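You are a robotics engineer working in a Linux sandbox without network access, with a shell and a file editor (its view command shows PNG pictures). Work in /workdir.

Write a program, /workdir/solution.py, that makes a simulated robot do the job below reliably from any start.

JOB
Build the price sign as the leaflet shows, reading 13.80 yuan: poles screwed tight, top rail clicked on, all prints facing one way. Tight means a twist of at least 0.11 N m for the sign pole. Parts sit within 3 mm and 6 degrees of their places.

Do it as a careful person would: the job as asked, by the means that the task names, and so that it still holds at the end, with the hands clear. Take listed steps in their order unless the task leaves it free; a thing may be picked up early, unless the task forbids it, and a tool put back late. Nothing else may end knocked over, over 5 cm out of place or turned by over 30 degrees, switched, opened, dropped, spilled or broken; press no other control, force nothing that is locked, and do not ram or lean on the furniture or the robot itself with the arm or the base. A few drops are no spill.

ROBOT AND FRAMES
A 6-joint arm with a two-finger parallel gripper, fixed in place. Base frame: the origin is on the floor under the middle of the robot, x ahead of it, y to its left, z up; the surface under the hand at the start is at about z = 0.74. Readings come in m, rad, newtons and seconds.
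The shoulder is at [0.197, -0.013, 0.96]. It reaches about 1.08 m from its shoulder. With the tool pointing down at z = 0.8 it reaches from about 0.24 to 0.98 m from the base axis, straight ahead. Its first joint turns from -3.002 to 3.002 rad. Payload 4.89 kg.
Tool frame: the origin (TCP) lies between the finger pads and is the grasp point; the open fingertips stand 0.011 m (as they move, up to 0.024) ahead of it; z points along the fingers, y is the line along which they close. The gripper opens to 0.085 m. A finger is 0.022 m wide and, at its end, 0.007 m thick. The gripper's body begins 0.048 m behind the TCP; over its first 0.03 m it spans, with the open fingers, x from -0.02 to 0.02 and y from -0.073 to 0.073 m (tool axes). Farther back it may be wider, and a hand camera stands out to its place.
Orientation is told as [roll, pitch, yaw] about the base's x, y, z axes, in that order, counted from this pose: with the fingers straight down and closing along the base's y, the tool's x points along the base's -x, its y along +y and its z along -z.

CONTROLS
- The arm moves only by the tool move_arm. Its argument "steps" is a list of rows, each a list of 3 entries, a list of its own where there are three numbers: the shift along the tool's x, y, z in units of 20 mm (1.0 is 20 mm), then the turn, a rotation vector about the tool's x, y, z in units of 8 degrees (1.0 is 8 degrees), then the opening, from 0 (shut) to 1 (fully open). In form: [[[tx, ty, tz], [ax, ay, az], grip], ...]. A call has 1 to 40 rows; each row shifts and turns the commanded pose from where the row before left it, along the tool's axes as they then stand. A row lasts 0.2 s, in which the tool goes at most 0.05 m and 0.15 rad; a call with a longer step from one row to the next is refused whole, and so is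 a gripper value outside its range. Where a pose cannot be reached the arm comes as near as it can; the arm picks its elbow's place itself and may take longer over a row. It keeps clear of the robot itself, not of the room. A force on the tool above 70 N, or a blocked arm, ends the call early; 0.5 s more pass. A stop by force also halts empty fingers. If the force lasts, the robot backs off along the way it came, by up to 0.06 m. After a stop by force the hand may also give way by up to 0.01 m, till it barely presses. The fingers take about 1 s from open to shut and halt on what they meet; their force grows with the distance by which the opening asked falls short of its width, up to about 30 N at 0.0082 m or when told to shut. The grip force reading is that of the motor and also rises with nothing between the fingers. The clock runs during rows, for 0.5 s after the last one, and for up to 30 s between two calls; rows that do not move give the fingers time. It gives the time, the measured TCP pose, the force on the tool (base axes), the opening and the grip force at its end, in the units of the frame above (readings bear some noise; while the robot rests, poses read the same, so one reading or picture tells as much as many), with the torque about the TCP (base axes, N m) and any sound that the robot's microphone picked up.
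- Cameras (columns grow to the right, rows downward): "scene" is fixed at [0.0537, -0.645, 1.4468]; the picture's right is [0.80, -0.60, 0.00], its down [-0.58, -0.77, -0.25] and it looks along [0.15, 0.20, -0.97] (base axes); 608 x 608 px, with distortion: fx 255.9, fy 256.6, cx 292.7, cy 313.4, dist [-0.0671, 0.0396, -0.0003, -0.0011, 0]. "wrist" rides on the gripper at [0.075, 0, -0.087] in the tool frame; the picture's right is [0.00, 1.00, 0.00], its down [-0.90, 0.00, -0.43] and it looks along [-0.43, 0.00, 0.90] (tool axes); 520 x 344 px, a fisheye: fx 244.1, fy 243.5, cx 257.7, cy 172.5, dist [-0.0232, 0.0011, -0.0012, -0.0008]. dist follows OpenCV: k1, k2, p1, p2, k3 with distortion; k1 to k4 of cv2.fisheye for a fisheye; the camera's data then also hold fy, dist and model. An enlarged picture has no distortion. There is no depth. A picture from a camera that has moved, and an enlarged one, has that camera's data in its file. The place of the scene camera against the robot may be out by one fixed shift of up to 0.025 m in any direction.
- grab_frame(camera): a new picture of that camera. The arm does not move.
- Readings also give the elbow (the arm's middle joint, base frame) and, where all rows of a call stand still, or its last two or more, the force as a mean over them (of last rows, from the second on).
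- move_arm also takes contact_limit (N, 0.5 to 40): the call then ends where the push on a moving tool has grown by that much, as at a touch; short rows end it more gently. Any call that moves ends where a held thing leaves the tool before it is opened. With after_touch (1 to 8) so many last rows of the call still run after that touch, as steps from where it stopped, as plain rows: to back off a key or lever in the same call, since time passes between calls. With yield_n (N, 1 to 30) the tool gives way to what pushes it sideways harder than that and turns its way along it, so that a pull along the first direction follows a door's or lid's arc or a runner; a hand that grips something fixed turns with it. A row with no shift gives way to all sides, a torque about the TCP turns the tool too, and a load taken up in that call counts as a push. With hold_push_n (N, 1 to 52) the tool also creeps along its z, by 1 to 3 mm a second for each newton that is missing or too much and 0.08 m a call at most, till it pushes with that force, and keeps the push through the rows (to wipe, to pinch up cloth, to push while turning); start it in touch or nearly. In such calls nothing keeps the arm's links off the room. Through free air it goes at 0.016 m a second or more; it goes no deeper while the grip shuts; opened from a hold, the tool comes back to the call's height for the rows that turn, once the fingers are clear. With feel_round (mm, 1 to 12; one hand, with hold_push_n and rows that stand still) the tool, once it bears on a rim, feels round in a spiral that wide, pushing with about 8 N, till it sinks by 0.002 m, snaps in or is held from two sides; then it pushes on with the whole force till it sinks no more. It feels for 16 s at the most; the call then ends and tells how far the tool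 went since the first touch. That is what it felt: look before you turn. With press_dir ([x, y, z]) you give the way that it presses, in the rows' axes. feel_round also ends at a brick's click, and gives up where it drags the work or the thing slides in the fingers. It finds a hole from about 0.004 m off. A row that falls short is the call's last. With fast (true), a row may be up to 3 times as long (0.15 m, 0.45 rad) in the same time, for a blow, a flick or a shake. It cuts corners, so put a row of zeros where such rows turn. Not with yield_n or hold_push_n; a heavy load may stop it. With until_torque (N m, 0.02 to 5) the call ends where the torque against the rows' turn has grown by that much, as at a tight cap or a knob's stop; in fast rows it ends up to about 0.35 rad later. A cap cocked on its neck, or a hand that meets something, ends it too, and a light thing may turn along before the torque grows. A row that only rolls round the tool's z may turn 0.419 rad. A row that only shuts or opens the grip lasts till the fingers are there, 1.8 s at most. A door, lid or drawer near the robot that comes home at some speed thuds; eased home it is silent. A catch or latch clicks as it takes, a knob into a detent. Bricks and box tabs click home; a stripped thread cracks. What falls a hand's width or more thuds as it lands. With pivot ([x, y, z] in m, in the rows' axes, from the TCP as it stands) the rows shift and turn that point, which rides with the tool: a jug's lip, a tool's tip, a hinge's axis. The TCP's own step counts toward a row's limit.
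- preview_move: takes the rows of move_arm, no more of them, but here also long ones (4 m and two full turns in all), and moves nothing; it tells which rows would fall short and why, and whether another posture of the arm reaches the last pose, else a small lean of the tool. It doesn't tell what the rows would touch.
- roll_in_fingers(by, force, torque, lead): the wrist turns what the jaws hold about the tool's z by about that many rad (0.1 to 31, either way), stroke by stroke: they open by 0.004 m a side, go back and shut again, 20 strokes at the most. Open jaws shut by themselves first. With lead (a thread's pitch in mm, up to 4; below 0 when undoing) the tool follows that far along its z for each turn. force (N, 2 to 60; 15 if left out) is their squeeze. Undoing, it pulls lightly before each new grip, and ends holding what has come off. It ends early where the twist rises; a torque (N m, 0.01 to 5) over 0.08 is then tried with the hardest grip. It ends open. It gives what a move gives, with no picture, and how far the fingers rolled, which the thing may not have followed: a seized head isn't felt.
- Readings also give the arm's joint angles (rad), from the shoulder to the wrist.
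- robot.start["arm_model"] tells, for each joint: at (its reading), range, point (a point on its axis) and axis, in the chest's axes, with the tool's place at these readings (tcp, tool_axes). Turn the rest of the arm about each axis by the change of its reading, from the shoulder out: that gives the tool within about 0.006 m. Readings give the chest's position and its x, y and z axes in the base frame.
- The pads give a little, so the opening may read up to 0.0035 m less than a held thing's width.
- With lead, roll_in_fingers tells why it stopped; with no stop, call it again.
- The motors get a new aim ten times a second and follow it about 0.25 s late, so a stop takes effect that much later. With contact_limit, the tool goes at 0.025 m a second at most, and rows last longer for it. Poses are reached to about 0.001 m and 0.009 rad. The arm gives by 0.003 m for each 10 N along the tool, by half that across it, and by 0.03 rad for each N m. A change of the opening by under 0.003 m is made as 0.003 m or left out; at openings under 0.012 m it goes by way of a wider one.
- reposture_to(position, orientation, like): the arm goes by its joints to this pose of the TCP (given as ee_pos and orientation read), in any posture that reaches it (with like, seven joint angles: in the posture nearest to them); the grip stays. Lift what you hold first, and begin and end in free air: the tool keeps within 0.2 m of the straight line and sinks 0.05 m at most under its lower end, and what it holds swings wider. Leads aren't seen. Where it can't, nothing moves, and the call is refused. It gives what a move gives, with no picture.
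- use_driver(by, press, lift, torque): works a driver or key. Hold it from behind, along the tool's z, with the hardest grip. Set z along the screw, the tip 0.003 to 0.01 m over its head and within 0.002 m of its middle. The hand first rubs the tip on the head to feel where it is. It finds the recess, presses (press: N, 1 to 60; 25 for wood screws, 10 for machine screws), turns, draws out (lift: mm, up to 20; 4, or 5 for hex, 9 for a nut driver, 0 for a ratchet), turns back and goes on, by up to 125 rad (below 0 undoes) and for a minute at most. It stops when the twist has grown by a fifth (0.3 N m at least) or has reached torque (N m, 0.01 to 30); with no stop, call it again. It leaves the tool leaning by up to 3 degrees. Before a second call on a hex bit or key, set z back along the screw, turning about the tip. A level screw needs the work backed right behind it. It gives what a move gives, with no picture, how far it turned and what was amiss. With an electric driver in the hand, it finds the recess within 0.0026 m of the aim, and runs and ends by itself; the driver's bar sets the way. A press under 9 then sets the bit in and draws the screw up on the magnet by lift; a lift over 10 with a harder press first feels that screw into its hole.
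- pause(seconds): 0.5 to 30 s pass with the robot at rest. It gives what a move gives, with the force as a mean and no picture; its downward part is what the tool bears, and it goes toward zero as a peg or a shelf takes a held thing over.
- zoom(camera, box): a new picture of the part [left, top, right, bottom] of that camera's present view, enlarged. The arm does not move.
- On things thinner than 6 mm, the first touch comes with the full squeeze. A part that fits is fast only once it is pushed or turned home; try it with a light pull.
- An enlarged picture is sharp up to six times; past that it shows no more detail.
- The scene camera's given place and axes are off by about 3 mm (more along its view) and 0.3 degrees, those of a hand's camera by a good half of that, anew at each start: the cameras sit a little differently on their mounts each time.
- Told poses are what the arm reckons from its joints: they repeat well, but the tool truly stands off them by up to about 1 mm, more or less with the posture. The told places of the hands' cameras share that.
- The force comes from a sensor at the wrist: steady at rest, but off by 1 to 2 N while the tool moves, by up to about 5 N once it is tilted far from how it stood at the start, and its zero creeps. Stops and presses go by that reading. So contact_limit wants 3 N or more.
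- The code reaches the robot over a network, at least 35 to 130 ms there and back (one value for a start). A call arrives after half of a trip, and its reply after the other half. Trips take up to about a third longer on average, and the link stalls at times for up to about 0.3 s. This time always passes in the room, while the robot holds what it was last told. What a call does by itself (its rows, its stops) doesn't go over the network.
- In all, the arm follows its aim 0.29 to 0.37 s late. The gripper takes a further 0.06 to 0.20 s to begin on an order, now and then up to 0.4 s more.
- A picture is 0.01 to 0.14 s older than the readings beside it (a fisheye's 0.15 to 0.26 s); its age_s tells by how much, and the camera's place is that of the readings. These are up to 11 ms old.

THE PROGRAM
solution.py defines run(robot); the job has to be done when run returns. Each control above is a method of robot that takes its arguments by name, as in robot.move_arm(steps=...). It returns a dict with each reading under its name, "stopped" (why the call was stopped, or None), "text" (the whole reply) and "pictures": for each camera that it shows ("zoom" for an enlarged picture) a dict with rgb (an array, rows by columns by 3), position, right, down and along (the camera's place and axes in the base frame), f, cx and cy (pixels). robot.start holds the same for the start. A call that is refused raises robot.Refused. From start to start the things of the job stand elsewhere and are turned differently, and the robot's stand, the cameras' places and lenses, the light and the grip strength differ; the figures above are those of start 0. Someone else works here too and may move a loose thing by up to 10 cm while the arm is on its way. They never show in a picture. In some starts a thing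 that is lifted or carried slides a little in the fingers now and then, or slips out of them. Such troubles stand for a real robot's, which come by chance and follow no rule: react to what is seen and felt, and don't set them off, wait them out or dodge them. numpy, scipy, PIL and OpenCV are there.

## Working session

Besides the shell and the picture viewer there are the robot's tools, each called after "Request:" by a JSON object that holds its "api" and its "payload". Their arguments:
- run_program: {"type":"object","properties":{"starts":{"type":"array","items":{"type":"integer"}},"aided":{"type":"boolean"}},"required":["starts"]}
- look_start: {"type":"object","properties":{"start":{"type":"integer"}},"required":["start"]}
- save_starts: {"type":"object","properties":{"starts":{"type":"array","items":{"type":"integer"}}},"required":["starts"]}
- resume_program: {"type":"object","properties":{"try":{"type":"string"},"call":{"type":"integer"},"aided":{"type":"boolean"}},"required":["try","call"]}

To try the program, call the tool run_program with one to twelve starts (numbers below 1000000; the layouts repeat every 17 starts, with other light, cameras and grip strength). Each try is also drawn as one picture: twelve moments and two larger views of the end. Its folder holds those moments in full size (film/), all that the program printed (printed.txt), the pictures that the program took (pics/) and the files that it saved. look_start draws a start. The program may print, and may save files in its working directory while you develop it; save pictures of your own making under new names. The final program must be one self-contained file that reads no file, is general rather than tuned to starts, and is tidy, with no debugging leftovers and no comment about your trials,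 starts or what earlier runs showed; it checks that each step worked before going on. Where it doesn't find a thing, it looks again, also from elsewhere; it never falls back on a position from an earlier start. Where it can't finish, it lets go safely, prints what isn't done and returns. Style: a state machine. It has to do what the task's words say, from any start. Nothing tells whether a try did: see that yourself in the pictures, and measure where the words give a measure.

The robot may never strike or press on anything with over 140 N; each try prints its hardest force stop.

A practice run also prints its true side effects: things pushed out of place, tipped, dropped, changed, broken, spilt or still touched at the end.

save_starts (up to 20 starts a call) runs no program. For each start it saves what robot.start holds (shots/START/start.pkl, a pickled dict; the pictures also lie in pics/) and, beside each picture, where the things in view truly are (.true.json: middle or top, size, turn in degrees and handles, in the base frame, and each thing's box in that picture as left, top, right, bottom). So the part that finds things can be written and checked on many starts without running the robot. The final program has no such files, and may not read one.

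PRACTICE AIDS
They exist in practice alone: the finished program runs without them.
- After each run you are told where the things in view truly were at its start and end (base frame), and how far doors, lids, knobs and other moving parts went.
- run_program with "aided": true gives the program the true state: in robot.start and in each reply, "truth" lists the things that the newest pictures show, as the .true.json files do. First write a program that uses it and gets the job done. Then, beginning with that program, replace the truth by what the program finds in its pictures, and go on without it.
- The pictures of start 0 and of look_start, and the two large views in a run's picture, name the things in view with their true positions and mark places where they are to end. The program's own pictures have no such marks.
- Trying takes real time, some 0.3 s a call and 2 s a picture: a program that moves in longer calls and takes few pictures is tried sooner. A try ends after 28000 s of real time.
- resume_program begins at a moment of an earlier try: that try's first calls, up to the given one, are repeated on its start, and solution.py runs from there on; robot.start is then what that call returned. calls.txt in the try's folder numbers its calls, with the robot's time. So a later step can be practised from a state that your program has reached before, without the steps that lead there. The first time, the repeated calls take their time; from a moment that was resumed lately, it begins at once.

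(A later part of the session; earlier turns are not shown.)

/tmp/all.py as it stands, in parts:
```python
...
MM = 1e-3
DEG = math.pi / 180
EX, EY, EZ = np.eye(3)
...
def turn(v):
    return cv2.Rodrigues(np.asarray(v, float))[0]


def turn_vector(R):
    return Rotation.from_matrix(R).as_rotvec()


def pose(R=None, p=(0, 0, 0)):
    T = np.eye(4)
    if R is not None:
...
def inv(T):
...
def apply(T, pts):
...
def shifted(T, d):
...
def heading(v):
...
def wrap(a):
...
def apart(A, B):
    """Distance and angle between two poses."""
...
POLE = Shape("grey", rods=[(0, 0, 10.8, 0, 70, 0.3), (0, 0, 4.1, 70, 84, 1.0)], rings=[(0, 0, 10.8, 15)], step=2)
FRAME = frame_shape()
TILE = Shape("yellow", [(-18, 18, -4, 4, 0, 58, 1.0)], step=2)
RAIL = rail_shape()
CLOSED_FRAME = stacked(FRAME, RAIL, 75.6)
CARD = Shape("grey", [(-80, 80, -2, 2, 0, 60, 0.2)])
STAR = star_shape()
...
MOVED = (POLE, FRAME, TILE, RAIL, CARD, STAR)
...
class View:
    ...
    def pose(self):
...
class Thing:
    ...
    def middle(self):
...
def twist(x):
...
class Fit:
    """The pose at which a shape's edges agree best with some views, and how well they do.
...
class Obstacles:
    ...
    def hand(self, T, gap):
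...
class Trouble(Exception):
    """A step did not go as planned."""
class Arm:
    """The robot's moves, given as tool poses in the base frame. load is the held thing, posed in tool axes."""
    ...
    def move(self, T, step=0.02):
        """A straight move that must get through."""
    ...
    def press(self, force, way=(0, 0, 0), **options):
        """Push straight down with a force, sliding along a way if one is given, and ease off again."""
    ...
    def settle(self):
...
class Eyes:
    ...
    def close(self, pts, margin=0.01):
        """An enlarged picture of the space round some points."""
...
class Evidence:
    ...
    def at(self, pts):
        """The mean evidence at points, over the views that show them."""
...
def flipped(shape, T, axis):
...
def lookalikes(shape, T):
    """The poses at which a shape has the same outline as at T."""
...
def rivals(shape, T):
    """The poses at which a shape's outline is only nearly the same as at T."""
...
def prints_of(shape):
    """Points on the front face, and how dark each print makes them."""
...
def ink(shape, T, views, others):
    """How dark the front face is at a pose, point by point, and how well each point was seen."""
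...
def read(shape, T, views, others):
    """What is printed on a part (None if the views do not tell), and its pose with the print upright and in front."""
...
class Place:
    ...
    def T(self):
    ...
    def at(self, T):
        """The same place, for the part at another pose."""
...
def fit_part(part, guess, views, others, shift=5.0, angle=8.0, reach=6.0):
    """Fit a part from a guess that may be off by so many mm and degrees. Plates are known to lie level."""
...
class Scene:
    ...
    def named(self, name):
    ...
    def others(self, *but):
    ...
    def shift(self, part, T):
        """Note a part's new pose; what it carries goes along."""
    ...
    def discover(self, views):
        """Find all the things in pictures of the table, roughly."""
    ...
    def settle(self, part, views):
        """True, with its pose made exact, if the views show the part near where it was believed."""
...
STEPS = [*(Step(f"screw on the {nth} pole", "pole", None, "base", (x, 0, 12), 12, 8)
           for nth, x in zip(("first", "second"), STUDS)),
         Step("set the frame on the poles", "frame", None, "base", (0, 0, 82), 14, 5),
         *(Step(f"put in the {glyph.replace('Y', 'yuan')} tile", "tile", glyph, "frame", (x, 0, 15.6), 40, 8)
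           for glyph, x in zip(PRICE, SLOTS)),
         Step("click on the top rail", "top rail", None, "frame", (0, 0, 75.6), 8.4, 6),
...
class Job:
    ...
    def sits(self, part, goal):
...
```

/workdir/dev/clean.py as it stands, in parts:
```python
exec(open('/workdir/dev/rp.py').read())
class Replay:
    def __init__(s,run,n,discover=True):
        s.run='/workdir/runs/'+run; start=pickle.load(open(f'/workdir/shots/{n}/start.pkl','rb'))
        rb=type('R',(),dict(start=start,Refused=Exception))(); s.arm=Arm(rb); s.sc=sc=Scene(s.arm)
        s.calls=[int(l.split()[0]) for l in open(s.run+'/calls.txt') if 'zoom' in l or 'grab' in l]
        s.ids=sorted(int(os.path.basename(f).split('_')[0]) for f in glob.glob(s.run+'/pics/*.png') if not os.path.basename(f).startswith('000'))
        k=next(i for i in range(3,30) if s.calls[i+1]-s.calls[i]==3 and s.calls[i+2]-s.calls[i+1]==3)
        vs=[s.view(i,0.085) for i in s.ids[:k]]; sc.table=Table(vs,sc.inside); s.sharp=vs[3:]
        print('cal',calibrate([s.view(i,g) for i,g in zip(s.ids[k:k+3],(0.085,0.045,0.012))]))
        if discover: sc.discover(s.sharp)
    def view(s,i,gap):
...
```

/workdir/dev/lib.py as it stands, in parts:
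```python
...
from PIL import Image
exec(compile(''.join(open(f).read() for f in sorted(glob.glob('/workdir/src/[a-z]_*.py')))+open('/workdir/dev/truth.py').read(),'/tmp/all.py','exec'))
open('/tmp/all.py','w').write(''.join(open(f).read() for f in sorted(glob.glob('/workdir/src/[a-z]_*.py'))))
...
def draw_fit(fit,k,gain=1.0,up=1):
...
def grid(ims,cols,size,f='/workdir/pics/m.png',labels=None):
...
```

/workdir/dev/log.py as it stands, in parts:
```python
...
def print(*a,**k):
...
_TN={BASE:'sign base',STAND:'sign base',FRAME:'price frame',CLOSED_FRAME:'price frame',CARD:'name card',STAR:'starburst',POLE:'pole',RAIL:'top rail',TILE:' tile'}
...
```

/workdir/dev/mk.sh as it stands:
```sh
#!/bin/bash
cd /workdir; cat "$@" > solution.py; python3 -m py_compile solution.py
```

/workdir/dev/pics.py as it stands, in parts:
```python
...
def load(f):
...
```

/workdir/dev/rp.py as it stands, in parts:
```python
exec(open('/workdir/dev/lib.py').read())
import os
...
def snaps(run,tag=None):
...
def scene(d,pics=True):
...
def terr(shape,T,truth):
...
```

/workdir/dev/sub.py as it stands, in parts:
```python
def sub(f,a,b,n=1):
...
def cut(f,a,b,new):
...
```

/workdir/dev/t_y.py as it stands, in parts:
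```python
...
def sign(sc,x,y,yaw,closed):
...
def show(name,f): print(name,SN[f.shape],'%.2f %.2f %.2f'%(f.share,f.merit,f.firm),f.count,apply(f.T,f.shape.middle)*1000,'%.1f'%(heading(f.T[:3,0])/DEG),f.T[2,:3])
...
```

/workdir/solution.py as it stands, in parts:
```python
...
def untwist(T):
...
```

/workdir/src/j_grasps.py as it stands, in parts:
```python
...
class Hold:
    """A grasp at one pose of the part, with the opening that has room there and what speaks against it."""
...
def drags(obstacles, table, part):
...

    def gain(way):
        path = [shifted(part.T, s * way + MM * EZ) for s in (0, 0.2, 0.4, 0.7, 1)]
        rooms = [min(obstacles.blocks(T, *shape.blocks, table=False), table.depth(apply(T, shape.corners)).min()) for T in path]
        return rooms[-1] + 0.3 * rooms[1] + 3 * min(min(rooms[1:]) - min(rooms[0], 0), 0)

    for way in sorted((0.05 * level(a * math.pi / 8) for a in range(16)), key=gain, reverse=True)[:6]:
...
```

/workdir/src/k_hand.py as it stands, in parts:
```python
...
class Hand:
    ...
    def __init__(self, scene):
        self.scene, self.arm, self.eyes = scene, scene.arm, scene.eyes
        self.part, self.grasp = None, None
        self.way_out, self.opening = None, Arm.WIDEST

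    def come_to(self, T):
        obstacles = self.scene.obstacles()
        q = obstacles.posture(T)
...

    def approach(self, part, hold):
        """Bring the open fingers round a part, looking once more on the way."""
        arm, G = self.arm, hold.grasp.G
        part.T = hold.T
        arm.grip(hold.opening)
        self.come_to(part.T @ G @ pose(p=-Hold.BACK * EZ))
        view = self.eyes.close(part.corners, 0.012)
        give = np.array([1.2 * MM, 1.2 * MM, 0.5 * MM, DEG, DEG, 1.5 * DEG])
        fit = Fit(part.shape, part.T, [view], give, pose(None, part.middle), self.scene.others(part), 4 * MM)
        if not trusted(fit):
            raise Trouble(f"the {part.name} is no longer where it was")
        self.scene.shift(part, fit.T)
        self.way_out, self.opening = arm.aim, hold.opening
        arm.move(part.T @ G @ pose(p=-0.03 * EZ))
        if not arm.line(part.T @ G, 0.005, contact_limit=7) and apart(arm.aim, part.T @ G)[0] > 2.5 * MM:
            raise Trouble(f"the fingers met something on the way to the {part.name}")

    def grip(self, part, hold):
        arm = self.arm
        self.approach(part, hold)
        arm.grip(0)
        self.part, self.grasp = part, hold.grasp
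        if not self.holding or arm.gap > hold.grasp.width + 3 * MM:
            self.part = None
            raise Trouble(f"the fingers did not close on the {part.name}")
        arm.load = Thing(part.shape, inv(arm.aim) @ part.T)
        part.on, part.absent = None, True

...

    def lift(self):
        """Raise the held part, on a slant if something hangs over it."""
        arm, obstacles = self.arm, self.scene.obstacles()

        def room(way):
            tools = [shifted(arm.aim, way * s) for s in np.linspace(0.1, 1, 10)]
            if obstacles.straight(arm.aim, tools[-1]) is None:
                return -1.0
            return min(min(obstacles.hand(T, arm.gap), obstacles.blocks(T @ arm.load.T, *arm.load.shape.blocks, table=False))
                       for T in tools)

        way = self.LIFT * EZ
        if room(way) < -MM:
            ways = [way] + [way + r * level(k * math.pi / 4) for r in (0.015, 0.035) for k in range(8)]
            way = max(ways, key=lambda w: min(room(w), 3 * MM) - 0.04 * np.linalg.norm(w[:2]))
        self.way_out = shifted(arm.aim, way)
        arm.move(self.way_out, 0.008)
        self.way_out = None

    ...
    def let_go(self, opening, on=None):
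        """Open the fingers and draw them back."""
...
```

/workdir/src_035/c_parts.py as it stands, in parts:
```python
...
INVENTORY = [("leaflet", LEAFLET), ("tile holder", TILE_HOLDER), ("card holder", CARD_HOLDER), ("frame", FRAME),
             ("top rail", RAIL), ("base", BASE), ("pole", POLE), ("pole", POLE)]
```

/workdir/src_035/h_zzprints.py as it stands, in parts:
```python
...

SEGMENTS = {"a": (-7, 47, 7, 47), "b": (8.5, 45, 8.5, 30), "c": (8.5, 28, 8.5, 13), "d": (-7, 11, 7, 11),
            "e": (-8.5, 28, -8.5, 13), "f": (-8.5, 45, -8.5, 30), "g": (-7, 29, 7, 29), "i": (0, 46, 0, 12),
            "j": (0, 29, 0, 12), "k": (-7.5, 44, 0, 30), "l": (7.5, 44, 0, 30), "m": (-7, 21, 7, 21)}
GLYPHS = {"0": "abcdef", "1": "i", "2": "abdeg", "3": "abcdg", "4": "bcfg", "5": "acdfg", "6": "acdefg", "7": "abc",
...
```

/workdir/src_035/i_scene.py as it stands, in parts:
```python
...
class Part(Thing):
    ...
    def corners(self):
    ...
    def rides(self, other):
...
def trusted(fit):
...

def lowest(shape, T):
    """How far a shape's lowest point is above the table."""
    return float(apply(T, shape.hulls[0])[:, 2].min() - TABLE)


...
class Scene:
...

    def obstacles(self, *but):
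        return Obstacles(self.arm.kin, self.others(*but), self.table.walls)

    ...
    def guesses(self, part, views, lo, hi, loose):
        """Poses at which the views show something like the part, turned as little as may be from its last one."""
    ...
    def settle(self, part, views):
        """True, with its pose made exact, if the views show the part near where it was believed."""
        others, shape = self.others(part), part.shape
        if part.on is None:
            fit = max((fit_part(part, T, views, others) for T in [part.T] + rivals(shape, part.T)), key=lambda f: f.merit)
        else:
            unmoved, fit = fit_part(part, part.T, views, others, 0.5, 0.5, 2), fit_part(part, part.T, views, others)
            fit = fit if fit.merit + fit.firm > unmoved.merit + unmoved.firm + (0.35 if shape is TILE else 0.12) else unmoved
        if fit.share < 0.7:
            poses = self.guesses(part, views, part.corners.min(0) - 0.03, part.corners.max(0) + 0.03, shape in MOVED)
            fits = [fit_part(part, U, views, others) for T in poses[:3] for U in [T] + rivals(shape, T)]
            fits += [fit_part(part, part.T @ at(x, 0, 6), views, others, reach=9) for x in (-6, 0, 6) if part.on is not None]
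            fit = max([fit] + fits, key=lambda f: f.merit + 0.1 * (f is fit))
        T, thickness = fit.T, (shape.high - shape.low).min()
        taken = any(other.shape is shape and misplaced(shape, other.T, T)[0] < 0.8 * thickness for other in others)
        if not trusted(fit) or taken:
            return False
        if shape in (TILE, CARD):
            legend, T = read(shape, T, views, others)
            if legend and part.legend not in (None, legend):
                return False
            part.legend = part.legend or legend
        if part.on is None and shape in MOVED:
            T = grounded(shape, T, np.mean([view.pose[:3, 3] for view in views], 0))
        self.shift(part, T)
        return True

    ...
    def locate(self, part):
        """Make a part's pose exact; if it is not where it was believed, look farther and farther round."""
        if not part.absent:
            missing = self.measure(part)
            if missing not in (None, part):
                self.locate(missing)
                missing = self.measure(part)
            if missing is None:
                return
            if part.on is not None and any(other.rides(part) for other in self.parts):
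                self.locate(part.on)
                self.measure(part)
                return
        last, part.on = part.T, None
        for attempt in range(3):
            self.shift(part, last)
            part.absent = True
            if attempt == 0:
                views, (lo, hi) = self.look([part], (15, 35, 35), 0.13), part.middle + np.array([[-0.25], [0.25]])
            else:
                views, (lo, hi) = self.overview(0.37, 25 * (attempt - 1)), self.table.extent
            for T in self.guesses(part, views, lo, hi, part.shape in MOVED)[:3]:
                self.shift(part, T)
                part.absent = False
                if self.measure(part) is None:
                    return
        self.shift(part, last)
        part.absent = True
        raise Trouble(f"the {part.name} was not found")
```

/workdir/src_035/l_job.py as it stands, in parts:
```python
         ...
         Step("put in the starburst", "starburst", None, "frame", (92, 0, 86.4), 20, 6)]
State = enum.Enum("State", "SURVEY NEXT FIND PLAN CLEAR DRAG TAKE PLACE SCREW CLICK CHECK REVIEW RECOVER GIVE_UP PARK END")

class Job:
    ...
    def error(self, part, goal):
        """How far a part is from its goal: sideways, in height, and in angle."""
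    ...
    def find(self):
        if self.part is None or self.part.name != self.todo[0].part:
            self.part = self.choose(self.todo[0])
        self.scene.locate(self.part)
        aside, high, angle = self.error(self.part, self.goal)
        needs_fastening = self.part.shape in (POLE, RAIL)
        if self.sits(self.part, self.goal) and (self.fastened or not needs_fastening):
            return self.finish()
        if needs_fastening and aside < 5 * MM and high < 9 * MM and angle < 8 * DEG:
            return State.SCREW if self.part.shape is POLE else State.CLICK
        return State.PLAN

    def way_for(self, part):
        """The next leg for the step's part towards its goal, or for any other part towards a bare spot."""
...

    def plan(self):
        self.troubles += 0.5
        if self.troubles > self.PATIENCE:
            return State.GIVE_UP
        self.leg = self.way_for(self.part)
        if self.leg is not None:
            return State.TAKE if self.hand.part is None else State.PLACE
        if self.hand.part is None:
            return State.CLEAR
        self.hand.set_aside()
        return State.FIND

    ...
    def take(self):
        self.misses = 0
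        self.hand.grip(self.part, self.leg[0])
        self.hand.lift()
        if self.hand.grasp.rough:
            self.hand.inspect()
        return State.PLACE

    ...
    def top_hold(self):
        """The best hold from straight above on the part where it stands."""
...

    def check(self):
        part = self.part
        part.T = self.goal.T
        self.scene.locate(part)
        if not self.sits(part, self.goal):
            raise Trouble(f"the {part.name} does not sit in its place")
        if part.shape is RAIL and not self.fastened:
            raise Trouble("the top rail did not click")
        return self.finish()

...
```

```bash
cd /workdir; cat > dev/t_z.py <<'E'
__name__='x'; exec(open('/workdir/dev/t_y.py').read())
R=Replay('036_start104',104); sc=R.sc; base,fr,tiles=sign(sc,0.4645,0.4535,-9,True); c=sc.named('name card'); c.on=fr; ims=[]
for ids in ((603,607),(611,615),(619,623)):
    vs=[R.view(i,0.022) for i in ids]; c.T=fr.T@at(-21.7,0,86.4); sc.settle(fr,vs); G=c.T.copy(); ot=sc.others(c)
    fs=[('tight',fit_part(c,G,vs,ot,0.5,0.5,2)),('free',fit_part(c,G,vs,ot))]
    for a in (-5,5): fs.append(('lean%d'%a,fit_part(c,G@at(0,0,6.5)@pose(turn(EX*a*DEG))@at(0,0,-6.5),vs,ot,0.5,0.5,2)))
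    fs.append(('pivot',Fit(CARD,G,vs,np.array([.7*MM,.4*MM,.3*MM,4*DEG,.5*DEG,.5*DEG]),G@at(0,0,6.5),ot,6*MM)))
    for n,f in fs:
        E=inv(G)@f.T; print(ids,n,'%.2f %.2f %.2f'%(f.share,f.merit,f.firm),f.count,'foot',E[:3,3]*1000,'mid',(apply(E,CARD.middle)-CARD.middle)*1000,turn_vector(E[:3,:3])/DEG)
        if ids[0]==603 and n in('free','lean-5'): ims+=[draw_fit(f,0),draw_fit(f,1)]
grid(ims,2,700)
E
cat > dev/t_x.py <<'E'
__name__='x'; exec(open('/workdir/dev/t_y.py').read())
R=Replay('036_start101',101); sc=R.sc; base,fr,tiles=sign(sc,0.501,0.495,-26.3,False)
vs=[R.view(410,0.026),R.view(414,0.026)]
def table(T,ot):
    poses=lookalikes(TILE,T); faces=[ink(TILE,U,vs,ot) for U in poses]; found=[]
    for k in range(4):
        (front,seen),(back,behind)=faces[k],faces[k^3]
        for name,ex in prints_of(TILE)[1].items(): found.append((round((np.mean(seen*(front-ex)**2)+np.mean(behind*back**2)+0.002)*(2 if k else 1),4),name,k,round(seen.mean(),2)))
    return [tuple(map(str,f)) for f in sorted(found)[:4]],faces
T0=fr.T.copy(); sc.settle(fr,vs); ims=[]
for t in tiles:
    sc.settle(t,vs); tb,fc=table(t.T,sc.others(t)); print(t.legend,tb)
    ims+=[np.dstack([(255*a[::-1]).astype(np.uint8)]*3) for a in (fc[0][0],prints_of(TILE)[1][t.legend])]
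grid([cv2.resize(i,None,fx=5,fy=5,interpolation=cv2.INTER_NEAREST) for i in ims],10,145,'/workdir/pics/m1.png')
sc.shift(fr,fit_part(fr,flipped(FRAME,fr.T,EZ),vs,sc.others(fr)).T); t=tiles[4]; t.T=fr.T@at(87.1,0,15.6)
for f in (fit_part(t,t.T,vs,sc.others(t),0.5,0.5,2),fit_part(t,t.T,vs,sc.others(t))): show('flipped',f); print(table(f.T,sc.others(t))[0])
E
(python3 dev/t_x.py > /tmp/y.txt 2>&1 &) ; python3 dev/t_z.py; sleep 10; cat /tmp/y.txt; grep -n "\.force\b" src/*.py
```

```text
cal 0.9696969696969697
(603, 607) tight 0.75 0.85 0.60 148 foot [-0.05  0.27  0.09] mid [-0.05  0.29  0.09] [-0.03  0.    0.09]
(603, 607) free 0.89 1.32 0.86 178 foot [0.15 6.69 0.61] mid [0.25 5.34 0.58] [2.58 0.2  0.09]
(603, 607) lean-5 0.83 1.27 0.83 164 foot [ 0.32 -0.61  0.09] mid [ 0.31  1.85 -0.01] [-4.71 -0.02  0.01]
(603, 607) lean5 0.27 0.52 0.31 48 foot [-0.26  0.8   0.02] mid [-0.35 -1.74 -0.09] [ 4.85 -0.16 -0.21]
(603, 607) pivot 0.82 1.25 0.87 161 foot [ 0.34 -0.31  0.12] mid [0.33 1.99 0.03] [-4.39 -0.03  0.01]
(611, 615) tight 0.74 1.04 0.70 144 foot [-0.14  0.35 -0.17] mid [-0.18  0.49 -0.17] [-0.27 -0.08  0.06]
(611, 615) free 0.96 1.29 0.93 273 foot [ 0.07  6.42 -0.07] mid [ 0.19  5.54 -0.08] [1.67 0.23 0.12]
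(611, 615) lean-5 0.90 1.30 0.89 156 foot [-0.15 -0.52  0.28] mid [-0.05  2.08  0.17] [-4.97  0.2   0.06]
(611, 615) lean5 0.54 0.75 0.51 96 foot [-0.6  -0.31  0.22] mid [-0.54 -3.25  0.07] [ 5.64  0.13 -0.12]
(611, 615) pivot 0.90 1.30 0.93 156 foot [-0.14 -0.49  0.27] mid [-0.04  2.09  0.16] [-4.94  0.19  0.06]
(619, 623) tight 0.69 0.89 0.59 117 foot [-1.02  0.28 -0.  ] mid [-1.07  0.3  -0.  ] [-0.04 -0.1  -0.03]
(619, 623) free 0.81 1.24 0.79 182 foot [-0.86  1.03  0.16] mid [-0.91  2.72  0.11] [-3.22 -0.1  -0.18]
(619, 623) lean-5 0.87 1.30 0.89 145 foot [-0.79 -0.56  0.12] mid [-0.86  1.94  0.02] [-4.78 -0.13 -0.17]
(619, 623) lean5 0.49 0.77 0.51 82 foot [-1.14  0.31  0.03] mid [-1.3  -2.43 -0.1 ] [ 5.24 -0.3  -0.33]
(619, 623) pivot 0.87 1.30 0.92 145 foot [-0.79 -0.43  0.12] mid [-0.89  1.99  0.02] [-4.64 -0.2  -0.18]
cal 0.9646464646464646
Y [('0.0174', 'Y', '0', '1.0'), ('0.1004', '1', '0', '1.0'), ('0.1377', '4', '0', '1.0'), ('0.1702', '3', '0', '1.0')]
1 [('0.0157', '1', '0', '1.0'), ('0.0314', '1', '2', '1.0'), ('0.1033', 'Y', '0', '1.0'), ('0.1432', '0', '1', '0.0')]
3 [('0.0212', '3', '0', '1.0'), ('0.0452', '9', '0', '1.0'), ('0.0584', '7', '0', '1.0'), ('0.0673', '8', '0', '1.0')]
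8 [('0.0292', '8', '0', '1.0'), ('0.0425', '0', '0', '1.0'), ('0.0503', '9', '0', '1.0'), ('0.0534', '6', '0', '1.0')]
0 [('0.0232', '0', '0', '0.94'), ('0.0418', '8', '0', '0.94'), ('0.0465', '0', '2', '0.94'), ('0.0671', '9', '0', '0.94')]
flipped TILE 0.90 1.39 0.92 66 [422.28 533.14 868.43] 153.6 [ 0.01 -0.01  1.  ]
[('0.0066', 'Y', '3', '0.27'), ('0.0252', '0', '0', '0.0'), ('0.0252', '1', '0', '0.0'), ('0.0252', '2', '0', '0.0')]
flipped TILE 0.96 1.43 0.95 64 [422.73 532.72 868.7 ] 153.3 [-0.   -0.01  1.  ]
[('0.0055', 'Y', '3', '0.27'), ('0.0246', '0', '0', '0.0'), ('0.0246', '1', '0', '0.0'), ('0.0246', '2', '0', '0.0')]
```

View /workdir/pics/m1.png

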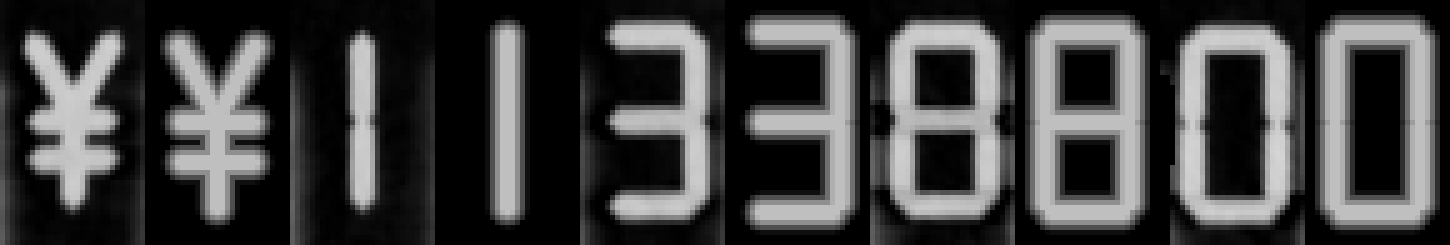

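```bash
cd /workdir; cat > dev/t_z.py <<'E'
__name__='x'; exec(open('/workdir/dev/t_y.py').read())
R=Replay('036_start101',101,False); sc=R.sc; fix=sc.eyes.camera.fix; sc.eyes.camera.fix=np.eye(4); sc.discover(R.sharp); sc.eyes.camera.fix=fix
p=sc.named('top rail'); print('discover',p.middle*1000,heading(p.T[:3,0])/DEG,p.T[2,:3])
f=fit_part(p,p.T,R.sharp,sc.others(p)); show('refit',f); p.T=f.T
base,fr,tiles=sign(sc,0.501,0.495,-26.3,False)
vs=[R.view(418,0.026),R.view(422,0.026)]; rng=np.random.default_rng(1)
for k in range(12):
    T=p.T@twist(rng.normal(size=6)*np.repeat((0.7*MM,0.5*DEG),3)*(k>0))
    fs=[fit_part(p,U,vs,sc.others(p)) for U in (T,flipped(RAIL,T,EZ))]
    print(k,' | '.join('%.2f %.2f %.2f hd %.0f z %.1f roll %.1f'%(f.share,f.merit,f.firm,heading(f.T[:3,0])/DEG,apply(f.T,RAIL.middle)[2]*1000,f.T[2,1]/DEG) for f in fs))
    if k==0: grid([draw_fit(f,i) for f in fs for i in (0,1)],2,760)
E
python3 dev/t_z.py
```

```text
cal 0.9646464646464646
discover [664.43 225.75 754.81] -53.35254332315115 [0.   0.04 1.  ]
refit RAIL 0.83 1.16 0.77 552 [660.94 226.69 755.07] -53.1 [0.01 0.02 1.  ]
0 0.92 1.31 0.80 hd -53 z 757.0 roll 2.2 | 0.80 1.13 0.64 hd 127 z 757.3 roll -2.8
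1 0.91 1.31 0.80 hd -53 z 757.0 roll 2.3 | 0.80 1.14 0.64 hd 127 z 757.3 roll -2.8
2 0.92 1.31 0.80 hd -53 z 757.0 roll 2.2 | 0.79 1.13 0.64 hd 127 z 757.3 roll -2.9
3 0.92 1.31 0.80 hd -53 z 757.0 roll 2.2 | 0.80 1.14 0.64 hd 127 z 757.3 roll -2.8
4 0.91 1.30 0.80 hd -53 z 757.0 roll 2.2 | 0.80 1.14 0.64 hd 127 z 757.3 roll -2.8
5 0.91 1.31 0.80 hd -53 z 757.0 roll 2.3 | 0.80 1.13 0.64 hd 127 z 757.3 roll -2.8
6 0.91 1.30 0.80 hd -53 z 757.0 roll 2.2 | 0.80 1.14 0.64 hd 127 z 757.3 roll -2.8
7 0.91 1.31 0.80 hd -53 z 757.0 roll 2.2 | 0.80 1.13 0.64 hd 127 z 757.3 roll -2.8
8 0.92 1.31 0.80 hd -53 z 756.9 roll 2.1 | 0.80 1.13 0.64 hd 127 z 757.3 roll -2.8
9 0.92 1.31 0.80 hd -53 z 757.0 roll 2.2 | 0.80 1.13 0.64 hd 127 z 757.3 roll -2.7
10 0.92 1.31 0.80 hd -53 z 757.0 roll 2.2 | 0.80 1.14 0.64 hd 127 z 757.3 roll -2.8
11 0.92 1.31 0.80 hd -53 z 757.0 roll 2.3 | 0.80 1.13 0.64 hd 127 z 757.3 roll -2.8
```

```bash
cd /workdir; md5sum solution.py; cat > dev/t_z.py <<'E'
__name__='x'; exec(open('/workdir/dev/t_y.py').read())
R=Replay('036_start101',101); sc=R.sc; fix=sc.eyes.camera.fix.copy(); print(untwist(fix)*1000)
p=sc.named('top rail'); base,fr,tiles=sign(sc,0.501,0.495,-26.3,False)
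vs=[R.view(418,0.026),R.view(422,0.026)]; rng=np.random.default_rng(1)
for k in range(24):
    d=rng.normal(size=6)*np.repeat((0.7*MM,0.003),3)*(k>0); sc.eyes.camera.fix=fix@twist(d)
    T=p.T@twist(rng.normal(size=6)*np.repeat((1.5*MM,1*DEG),3)*(k>0))
    fs=[fit_part(p,U,vs,sc.others(p)) for U in (T,flipped(RAIL,T,EZ))]
    print(k,' | '.join('%.2f %.2f %.2f z %.1f roll %.1f'%(f.share,f.merit,f.firm,apply(f.T,RAIL.middle)[2]*1000,f.T[2,1]/DEG) for f in fs),'WRONG' if fs[1].merit>fs[0].merit else '')
    if k==0: grid([draw_fit(f,i) for f in fs for i in (0,1)],2,700)
E
python3 dev/t_z.py
```

```text
5b12b4406777e03847737409a9a6ca0a  solution.py
cal 0.9646464646464646
[ 2.3   0.05 -0.4  -1.78  1.35 -1.09]
0 0.92 1.31 0.81 z 756.9 roll 2.1 | 0.80 1.13 0.64 z 757.3 roll -2.8 
1 0.92 1.32 0.78 z 757.4 roll 1.3 | 0.81 1.15 0.63 z 758.5 roll -3.1 
2 0.55 0.88 0.64 z 754.1 roll 1.8 | 0.61 0.92 0.53 z 761.5 roll -2.4 WRONG
3 0.65 1.01 0.64 z 758.9 roll 2.1 | 0.60 0.93 0.53 z 760.7 roll -2.3 
4 0.91 1.29 0.80 z 755.2 roll 1.9 | 0.79 1.12 0.63 z 755.1 roll -2.1 
5 0.93 1.33 0.83 z 758.6 roll 2.6 | 0.79 1.12 0.63 z 758.7 roll -3.0 
6 0.55 0.89 0.65 z 754.9 roll 1.8 | 0.69 1.01 0.56 z 760.6 roll -2.2 WRONG
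7 0.88 1.25 0.70 z 752.7 roll 1.3 | 0.78 1.10 0.59 z 752.7 roll -1.4 
8 0.91 1.30 0.77 z 758.2 roll 2.0 | 0.81 1.15 0.64 z 759.0 roll -3.2 
9 0.56 0.88 0.61 z 756.0 roll 2.8 | 0.61 0.92 0.55 z 757.6 roll -10.6 WRONG
10 0.50 0.79 0.55 z 755.4 roll 2.0 | 0.48 0.73 0.49 z 755.4 roll -2.1 
11 0.70 0.99 0.68 z 758.1 roll 3.6 | 0.59 0.87 0.55 z 758.4 roll -3.8 
12 0.98 1.39 0.91 z 754.4 roll 1.8 | 0.83 1.17 0.71 z 754.4 roll -2.0 
13 0.98 1.38 0.89 z 756.8 roll 1.7 | 0.84 1.18 0.68 z 757.4 roll -2.5 
14 0.85 1.24 0.71 z 758.9 roll 3.3 | 0.79 1.14 0.64 z 758.7 roll -2.9 
15 0.51 0.83 0.56 z 754.6 roll 1.6 | 0.48 0.76 0.50 z 754.6 roll -1.7 
16 0.51 0.86 0.61 z 756.0 roll 3.6 | 0.42 0.75 0.49 z 755.7 roll -3.5 
17 0.68 0.96 0.63 z 756.3 roll 3.1 | 0.74 1.05 0.56 z 761.1 roll -3.4 WRONG
18 0.90 1.29 0.77 z 758.3 roll 2.2 | 0.80 1.15 0.65 z 758.8 roll -2.8 
19 0.54 0.88 0.64 z 754.6 roll 2.0 | 0.50 0.77 0.52 z 753.1 roll -1.5 
20 0.86 1.22 0.68 z 752.2 roll 1.4 | 0.78 1.10 0.59 z 752.2 roll -1.3 
21 0.71 1.00 0.69 z 756.0 roll 3.1 | 0.61 0.88 0.58 z 756.0 roll -3.2 
22 0.92 1.31 0.78 z 752.9 roll 1.7 | 0.79 1.12 0.62 z 752.7 roll -1.7 
23 0.57 0.90 0.66 z 755.2 roll 1.9 | 0.50 0.78 0.54 z 755.3 roll -1.8 
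```

View /workdir/pics/m.png

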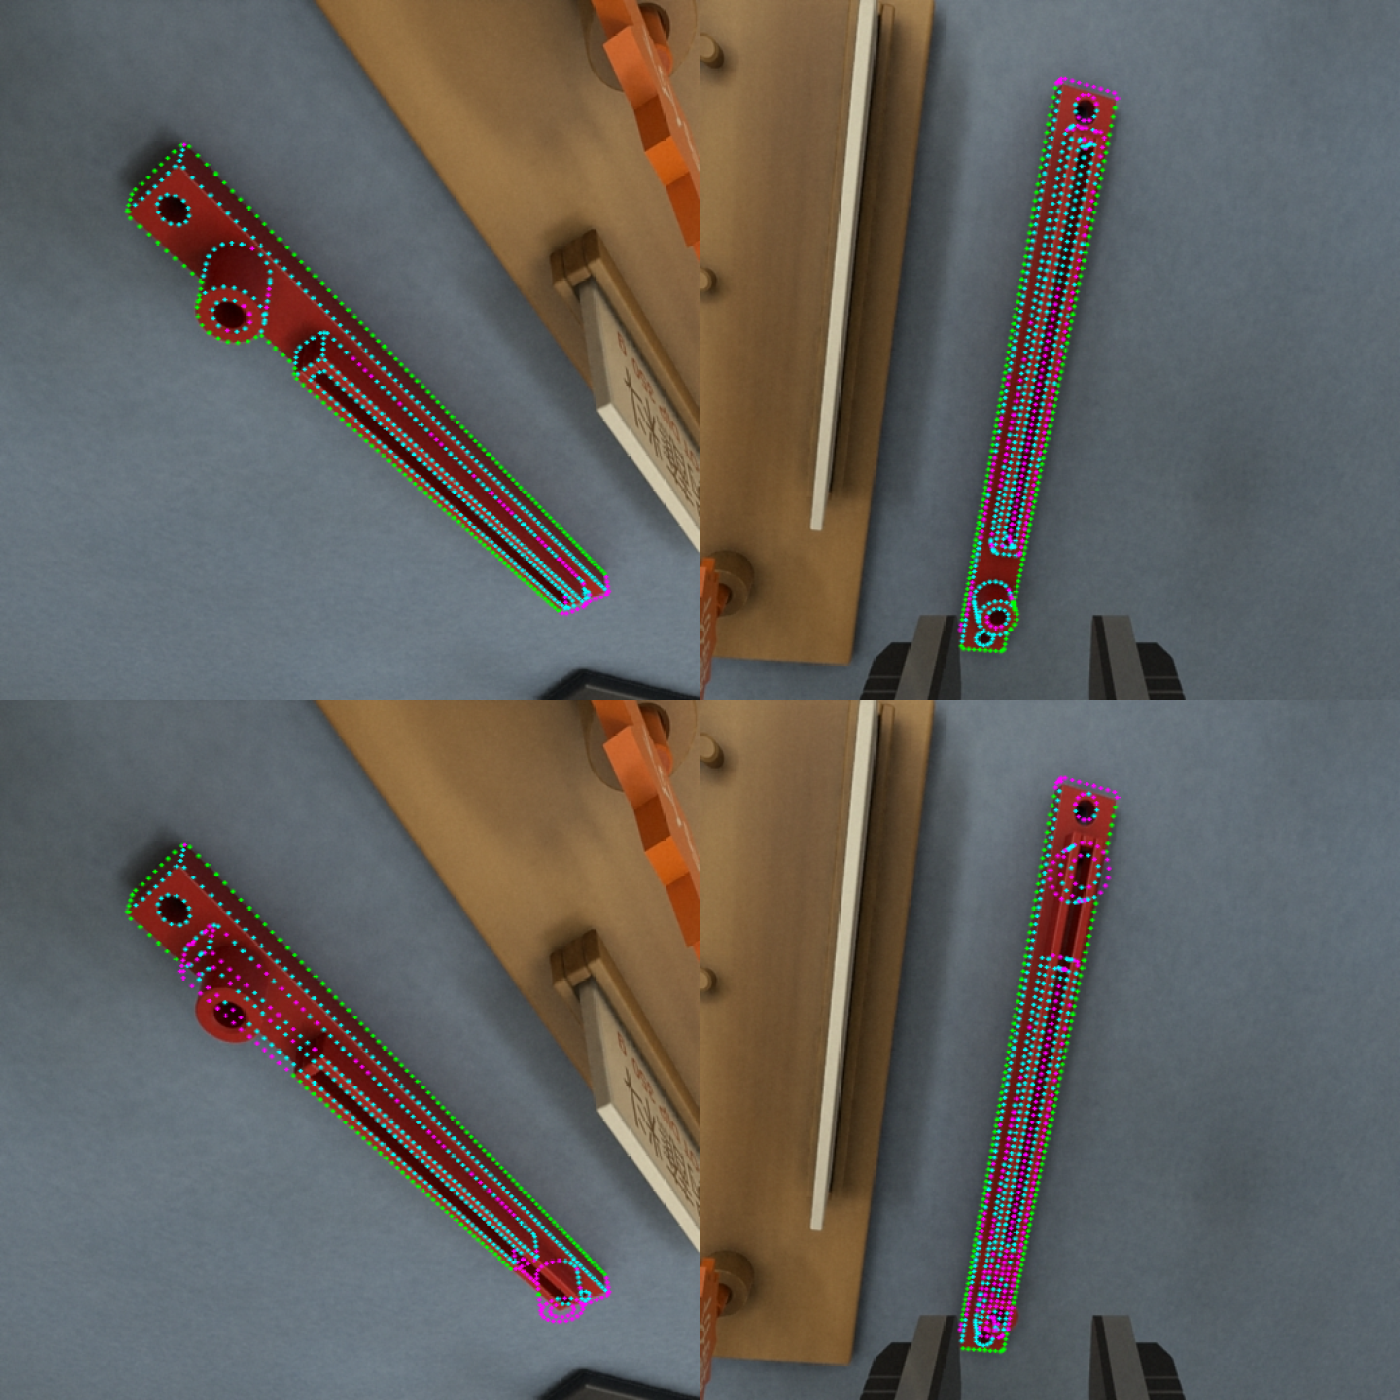

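```bash
cd /workdir; rm -rf src_036; cp -r src src_036; python3 - <<'E'
import sys; sys.path.insert(0,'/workdir/dev')
from sub import *
sub('i_scene.py','''def lowest(shape, T):''','''def fit_seated(part, views, others):
    """Fit a part that has not left its place on a carrier. The card and the starburst may lean about their feet."""
    if part.shape not in (CARD, STAR):
        return fit_part(part, part.T, views, others, 0.5, 0.5, 2)
    foot = pose(None, (*part.middle[:2], part.corners[:, 2].min() + 6 * MM))
    return Fit(part.shape, part.T, views, np.repeat((0.5 * MM, 4 * DEG), 3), foot, others)


def fit_either_way(part, guess, views, others):
    """The best fit of a part that may lie end for end, judged view by view so that their disagreement does not count."""

    def worth(fit):
        alone = [fit_part(part, fit.T, [view], others, 1.5, 1, 3) for view in views]
        return sum(f.merit + f.firm for f in [fit] + alone)

    fits = [fit_part(part, T, views, others) for T in [guess] + rivals(part.shape, guess)]
    return max(fits, key=worth) if len(fits) > 1 else fits[0]


def lowest(shape, T):''')
cut('i_scene.py','''        if part.on is None:
            fit = max((fit_part''','''        T, thickness = fit.T''','''        if part.on is None:
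            fit = fit_either_way(part, part.T, views, others)
        else:
            seated, fit = fit_seated(part, views, others), fit_part(part, part.T, views, others)
            if fit.merit + fit.firm < seated.merit + seated.firm + (0.35 if shape in (TILE, CARD) else 0.12):
                fit = seated
        if fit.share < 0.7:
            poses = self.guesses(part, views, part.corners.min(0) - 0.03, part.corners.max(0) + 0.03, shape in MOVED)
            fits = [fit_either_way(part, T, views, others) for T in poses[:3]]
            fits += [fit_part(part, part.T @ at(x, 0, 6), views, others, reach=9) for x in (-6, 0, 6) if part.on is not None]
            if self.built_in(part):
                fits = [f for f in fits if apart(f.T, part.T)[1] < math.pi / 2]
            fit = max([fit] + fits, key=lambda f: f.merit + 0.5 * f.firm + 0.15 * (f is fit))
''')
sub('i_scene.py','''            if part.on is not None and any(other.rides(part) for other in self.parts):
''','''            if self.built_in(part):
''')
sub('i_scene.py','''    def obstacles(self, *but):''','''    def built_in(self, part):
        """Whether a part both stands on a carrier and carries others."""
        return part.on is not None and any(other.on is part for other in self.parts)

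    def obstacles(self, *but):''')

sub('h_zzprints.py','''SEGMENTS = {"a": (-7, 47, 7, 47), "b": (8.5, 45, 8.5, 30), "c": (8.5, 28, 8.5, 13), "d": (-7, 11, 7, 11),
            "e": (-8.5, 28, -8.5, 13), "f": (-8.5, 45, -8.5, 30), "g": (-7, 29, 7, 29), "i": (0, 46, 0, 12),
            "j": (0, 29, 0, 12), "k": (-7.5, 44, 0, 30), "l": (7.5, 44, 0, 30), "m": (-7, 21, 7, 21)}''',
'''SEGMENTS = {"a": (-6, 46, 6, 46), "b": (8.5, 44, 8.5, 31), "c": (8.5, 27, 8.5, 14), "d": (-6, 12, 6, 12),
            "e": (-8.5, 27, -8.5, 14), "f": (-8.5, 44, -8.5, 31), "g": (-6, 29, 6, 29), "i": (0, 44, 0, 14),
            "j": (0, 29, 0, 14), "k": (-7.5, 44, 0, 31), "l": (7.5, 44, 0, 31), "m": (-6, 21.5, 6, 21.5)}''')

sub('j_grasps.py','''    def gain(way):
        path''','''    def awkward(p):
        return max(0.0, abs(np.linalg.norm((p - obstacles.kin.origin)[:2]) - 0.6) - 0.15)

    def gain(way):
        path''')
sub('j_grasps.py','''        return rooms[-1] + 0.3 * rooms[1] + 3 * min(min(rooms[1:]) - min(rooms[0], 0), 0)
''','''        return rooms[-1] + 0.3 * rooms[1] + 3 * min(min(rooms[1:]) - min(rooms[0], 0), 0) - 0.4 * awkward(part.middle + way)
''')

cut('k_hand.py','''    def approach(self, part, hold):''','''        self.way_out, self.opening = arm.aim, hold.opening
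        arm.move(part.T @ G @ pose(p=-0.03''','''    def approach(self, part, hold, look=True):
        """Bring the open fingers round a part, looking once more on the way."""
        arm, G = self.arm, hold.grasp.G
        part.T = hold.T
        arm.grip(hold.opening)
        self.come_to(part.T @ G @ pose(p=-Hold.BACK * EZ))
        if look:
            view = self.eyes.close(part.corners, 0.012)
            give = np.array([1.2 * MM, 1.2 * MM, 0.5 * MM, DEG, DEG, 1.5 * DEG])
            fit = Fit(part.shape, part.T, [view], give, pose(None, part.middle), self.scene.others(part), 4 * MM)
            if not trusted(fit):
                raise Trouble(f"the {part.name} is no longer where it was")
            self.scene.shift(part, fit.T)
            self.unladen = arm.force
''')
sub('k_hand.py','''    def grip(self, part, hold):
        arm = self.arm
        self.approach(part, hold)
''','''    def grip(self, part, hold, look=True):
        arm = self.arm
        self.approach(part, hold, look)
''')
sub('k_hand.py','''        self.way_out, self.opening = None, Arm.WIDEST

''','''        self.way_out, self.opening = None, Arm.WIDEST
        self.unladen = self.arm.force

''')
sub('k_hand.py','''    def lift(self):''','''    def ease_out(self, carrier):
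        """Raise the held part a little, and put it back if the weight tells that its carrier comes along."""
        arm, start = self.arm, self.arm.aim
        arm.move(shifted(start, 0.005 * EZ), 0.002)
        arm.settle()
        if (self.unladen - arm.force)[2] > (1.9 if self.part.shape is RAIL else 1.2):
            arm.move(start, 0.002)
            self.let_go(self.opening, carrier)
            raise Trouble(f"the {carrier.name} comes up with the part")

    def lift(self):''')

sub('l_job.py','''State = enum.Enum("State", "SURVEY NEXT FIND PLAN CLEAR DRAG TAKE PLACE SCREW CLICK CHECK REVIEW RECOVER GIVE_UP PARK END")''',
'''State = enum.Enum("State", "SURVEY NEXT FIND PLAN CLEAR DRAG TAKE PLACE SCREW CLICK STRAIGHTEN CHECK REVIEW "
                           "RECOVER GIVE_UP PARK END")''')
sub('l_job.py','''            return State.SCREW if self.part.shape is POLE else State.CLICK
        return State.PLAN
''','''            return State.SCREW if self.part.shape is POLE else State.CLICK
        askew = self.part.shape in (TILE, CARD, STAR) and aside < 7 * MM and high < 6 * MM and angle < 20 * DEG
        return State.STRAIGHTEN if askew and self.shunned[State.STRAIGHTEN] < 2 else State.PLAN
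''')
sub('l_job.py','''        self.leg = self.way_for(self.part)
        if self.leg is not None:''','''        self.leg = self.way_for(self.part)
        if self.leg is None and self.hand.part is None and self.part.shape is STAR and self.part.on is None:
            self.part.T = flipped(STAR, self.part.T, EZ)
            self.leg = self.way_for(self.part)
        if self.leg is not None:''')
sub('l_job.py','''    def plan(self):
''','''    def plan(self):
        """Choose the next leg. The starburst is printed on both faces, so once it has fallen either may be its front."""
''')
sub('l_job.py','''        self.misses = 0
        self.hand.grip(self.part, self.leg[0])
''','''        self.misses, carrier = 0, self.part.on
        self.hand.grip(self.part, self.leg[0])
        if carrier is not None and carrier.on is not None:
            self.hand.ease_out(carrier)
''')
sub('l_job.py','''    def check(self):''','''    def straighten(self):
        """The part is in its place, but askew: grip it where it should be and press it down."""
        self.shunned[State.STRAIGHTEN] += 1
        self.part.T = shifted(self.goal.T, self.error(self.part, self.goal)[1] * EZ)
        hold = self.top_hold()
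        self.hand.grip(self.part, hold, look=False)
        self.arm.press(6)
        self.hand.let_go(hold.opening, self.goal.carrier)
        return State.CHECK

    def check(self):''')
E
cat dev/st.py | head -30; cat dev/drop.py
cat > dev/t_z.py <<'E'
__name__='x'; exec(open('/workdir/dev/t_y.py').read())
R=Replay('036_start101',101); sc=R.sc; fix=sc.eyes.camera.fix.copy()
p=sc.named('top rail'); base,fr,tiles=sign(sc,0.501,0.495,-26.3,False)
vs=[R.view(418,0.026),R.view(422,0.026)]; rng=np.random.default_rng(1); res=[]
for k in range(24):
    d=rng.normal(size=6)*np.repeat((0.7*MM,0.003),3)*(k>0); sc.eyes.camera.fix=fix@twist(d)
    T=p.T@twist(rng.normal(size=6)*np.repeat((1.5*MM,1*DEG),3)*(k>0))
    res.append(round(heading(fit_either_way(p,T,vs,sc.others(p)).T[:3,0])/DEG))
print(res)
E
(python3 dev/t_y.py > /tmp/y.txt 2>&1; python3 dev/t_x.py >> /tmp/y.txt 2>&1 ) & python3 dev/t_z.py; wait; cat /tmp/y.txt
```

```text
import sys,glob,re,collections,numpy as np
D=collections.defaultdict(lambda:[[],[],[]])
for pat in sys.argv[1:]:
  for r in sorted(glob.glob('/workdir/runs/'+pat+'*')):
    for l in open(r+'/log.txt'):
        m=re.match(r'\s+fit (\d+) (\w+) (\w+) (OK|BAD) ([\d.]+) ([\d.]+) (\d+) .*?(ERR!?) \[(.*?)\] tilt (\d+)/(\d+)',l)
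        if not m: continue
        n,c,s,ok,sh,fi,cnt,e,v,t0,t1=m.groups(); err=np.linalg.norm([float(x) for x in v.split()]); t0,t1=int(t0),int(t1)
        bad=err>3.5 or abs(min(t0,180-t0)-min(t1,180-t1))>6
        if ok=='OK': D[c,s][int(bad)].append((float(sh),float(fi),err,r.split('start')[1][:4]+':'+n))
        elif not bad: D[c,s][2].append((float(sh),int(cnt),r.split('start')[1][:4]+':'+n))
for k,(g,b,x) in sorted(D.items()):
    print(*k,len(g),'share',np.percentile([a[0] for a in g] or [0],(0,3,20)).round(2),'err95 %.1f'%np.percentile([a[2] for a in g] or [0],95))
    if b: print('    accepted wrong',len(b),' '.join('%.2f/%.0f(%s)'%(a[0],a[2],a[3]) for a in sorted(b)[::-1][:9]))
    if x: print('    refused right',len(x),' '.join('%.2f/%d(%s)'%a for a in sorted(x)[:7]))

def prepare(job):
    import random
    rng=random.Random(int(sum(job.robot.start['ee_pos'])*1e4)+int(job.robot.start['pictures']['wrist']['rgb'].sum())%9973)
    arm=job.arm; dropped=set(); follow=arm.follow; travel=arm.travel
    def t(postures):
        step=job.todo[0] if job.todo else None
        if arm.load is None or step in dropped or job.hand.part is None or job.leg is None: return travel(postures)
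        dropped.add(step)
        if rng.random()>CHANCE.get(step.part,0.7): return travel(postures)
        def f(path,**k):
            n=min(len(path),rng.choice((0,0,2,3,4,5,6,8,10)))
            if n: follow(path[:n])
            arm.follow=follow; print('INJECT: drop',step.words,n,len(path))
            arm.grip(arm.gap+0.012); arm.robot.pause(seconds=1); arm.grip(0)
            raise Trouble('the part slipped out of the fingers')
        arm.follow=f
        try: travel(postures)
        finally: arm.follow=follow
    arm.travel=t
CHANCE={'pole':0.25,'tile':0.25,'frame':0.5,'top rail':0.6,'name card':1.0,'starburst':0.8}
cal 0.9646464646464646
[-53, -53, -53, -53, -53, -53, -53, -53, -54, -54, -53, -54, -53, -53, -54, -53, -54, -54, -54, -53, -53, -54, -53, -53]
cal 0.9646464646464646
with frame flipped: tile check True (0.0002899651775581997, 3.136448033898019)
cal 0.9696969696969697
True True [ 0.16  0.24 57.3 ]
  foot [ 0.32 -0.06  0.2 ] mid [0.3  2.09 0.12] [-4.11 -0.05 -0.  ]
True True [ 0.19  0.48 57.29]
  foot [-0.14 -0.42  0.35] mid [-0.03  2.13  0.24] [-4.86  0.22  0.07]
True True [-0.08  0.11 57.3 ]
  foot [-0.57 -0.29  0.07] mid [-0.79  2.07 -0.02] [-4.51 -0.43 -0.22]
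cal 0.9646464646464646
Y [('0.0107', 'Y', '0', '1.0'), ('0.0946', '1', '0', '1.0'), ('0.134', '4', '0', '1.0'), ('0.1543', '3', '0', '1.0')]
1 [('0.0115', '1', '0', '1.0'), ('0.023', '1', '2', '1.0'), ('0.0925', 'Y', '0', '1.0'), ('0.1364', '7', '0', '1.0')]
3 [('0.0102', '3', '0', '1.0'), ('0.0338', '9', '0', '1.0'), ('0.0562', '8', '0', '1.0'), ('0.0566', '7', '0', '1.0')]
8 [('0.0185', '8', '0', '1.0'), ('0.0324', '0', '0', '1.0'), ('0.037', '8', '2', '1.0'), ('0.04', '9', '0', '1.0')]
0 [('0.0148', '0', '0', '0.94'), ('0.0297', '0', '2', '0.94'), ('0.0335', '8', '0', '0.94'), ('0.0594', '9', '0', '0.94')]
flipped TILE 0.90 1.39 0.92 66 [422.28 533.14 868.43] 153.6 [ 0.01 -0.01  1.  ]
[('0.0066', 'Y', '3', '0.27'), ('0.0228', '4', '3', '0.27'), ('0.0252', '0', '0', '0.0'), ('0.0252', '1', '0', '0.0')]
flipped TILE 0.96 1.43 0.95 64 [422.73 532.72 868.7 ] 153.3 [-0.   -0.01  1.  ]
[('0.0055', 'Y', '3', '0.27'), ('0.0214', '4', '3', '0.27'), ('0.0246', '0', '0', '0.0'), ('0.0246', '1', '0', '0.0')]
```

```bash
cd /workdir; cat > dev/askew.py <<'E'

def prepare(job):
    import random
    rng=random.Random(int(job.robot.start['pictures']['wrist']['rgb'].sum())%9973)
    plan={STEPS[-1]:rng.choice((2,6,6)),STEPS[-2]:6,rng.choice(STEPS[3:8]):rng.choice((2,6,6))}; sits=job.sits
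    def s(part,goal):
        r=sits(part,goal); step=job.todo[0] if job.todo else None
        if r and plan.get(step,0)>0: plan[step]-=1; return False
        return r
    job.sits=s; ease=job.hand.ease_out; arm=job.arm; jammed=set()
    def e(carrier):
        jam=job.todo[0] not in jammed and rng.random()<0.6; jammed.add(job.todo[0])
        if jam:
            T=arm.aim@arm.load.T; arm.move(T@at(0,1.3,0)@pose(turn(EX*-3*DEG))@inv(arm.load.T),0.002)
        name=job.hand.part.name; settle=arm.settle
        def st(): settle(); print('INJECT: weigh',name,'jam' if jam else 'free',job.hand.unladen-arm.force)
        arm.settle=st
        try: ease(carrier)
        finally: arm.settle=settle
    job.hand.ease_out=e
E
cat > dev/reg.py <<'E'
import sys
src=open('/workdir/dev/lib.py').read().replace('/workdir/src/','/workdir/'+sys.argv[1]+'/').replace('/tmp/all.py','/tmp/all_'+sys.argv[1]+'.py')
exec(open('/workdir/dev/rp.py').read().replace("open('/workdir/dev/lib.py').read()","src"))
cv2.setNumThreads(1); out={}
for run in sorted(glob.glob('/workdir/runs/03[45]_*')):
    for i,d in enumerate(snaps(run,'settle')):
        s=d['parts'][d['part']][1]
        if s not in('RAIL','FRAME','POLE','CARD','STAR','CLOSED_FRAME') or (s=='FRAME' and i%3) or i>140: continue
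        try: sc=scene(d); p=sc.part; t0=time.time(); ok=sc.settle(p,sc.views)
        except Exception as e: print('exc',run,i,repr(e)); continue
        e=terr(p.shape,p.T,sc.truth); m=p.middle; c=[t for t in sc.truth if _TN[p.shape] in t['name']]
        yaw=abs(wrap(heading(p.T[:3,0])-min(c,key=lambda t:np.linalg.norm(t['centre']-m))['yaw']*DEG))/DEG if c else 0
        out[run[-11:],i]=(s,ok,e,yaw,time.time()-t0)
    pickle.dump(out,open('/tmp/reg_'+sys.argv[1]+'.pkl','wb'))
print('done')
E
rm -rf src_new; cp -r src src_new
(OMP_NUM_THREADS=1 OPENBLAS_NUM_THREADS=1 nohup python3 dev/reg.py src_new > /tmp/reg_new.txt 2>&1 &); (OMP_NUM_THREADS=1 OPENBLAS_NUM_THREADS=1 nohup python3 dev/reg.py src_036 > /tmp/reg_old.txt 2>&1 &)
dev/mk.sh src/[a-l]_*.py dev/log.py dev/askew.py; sleep 45; cat /tmp/reg_*.txt
```

```text
(no output)
```

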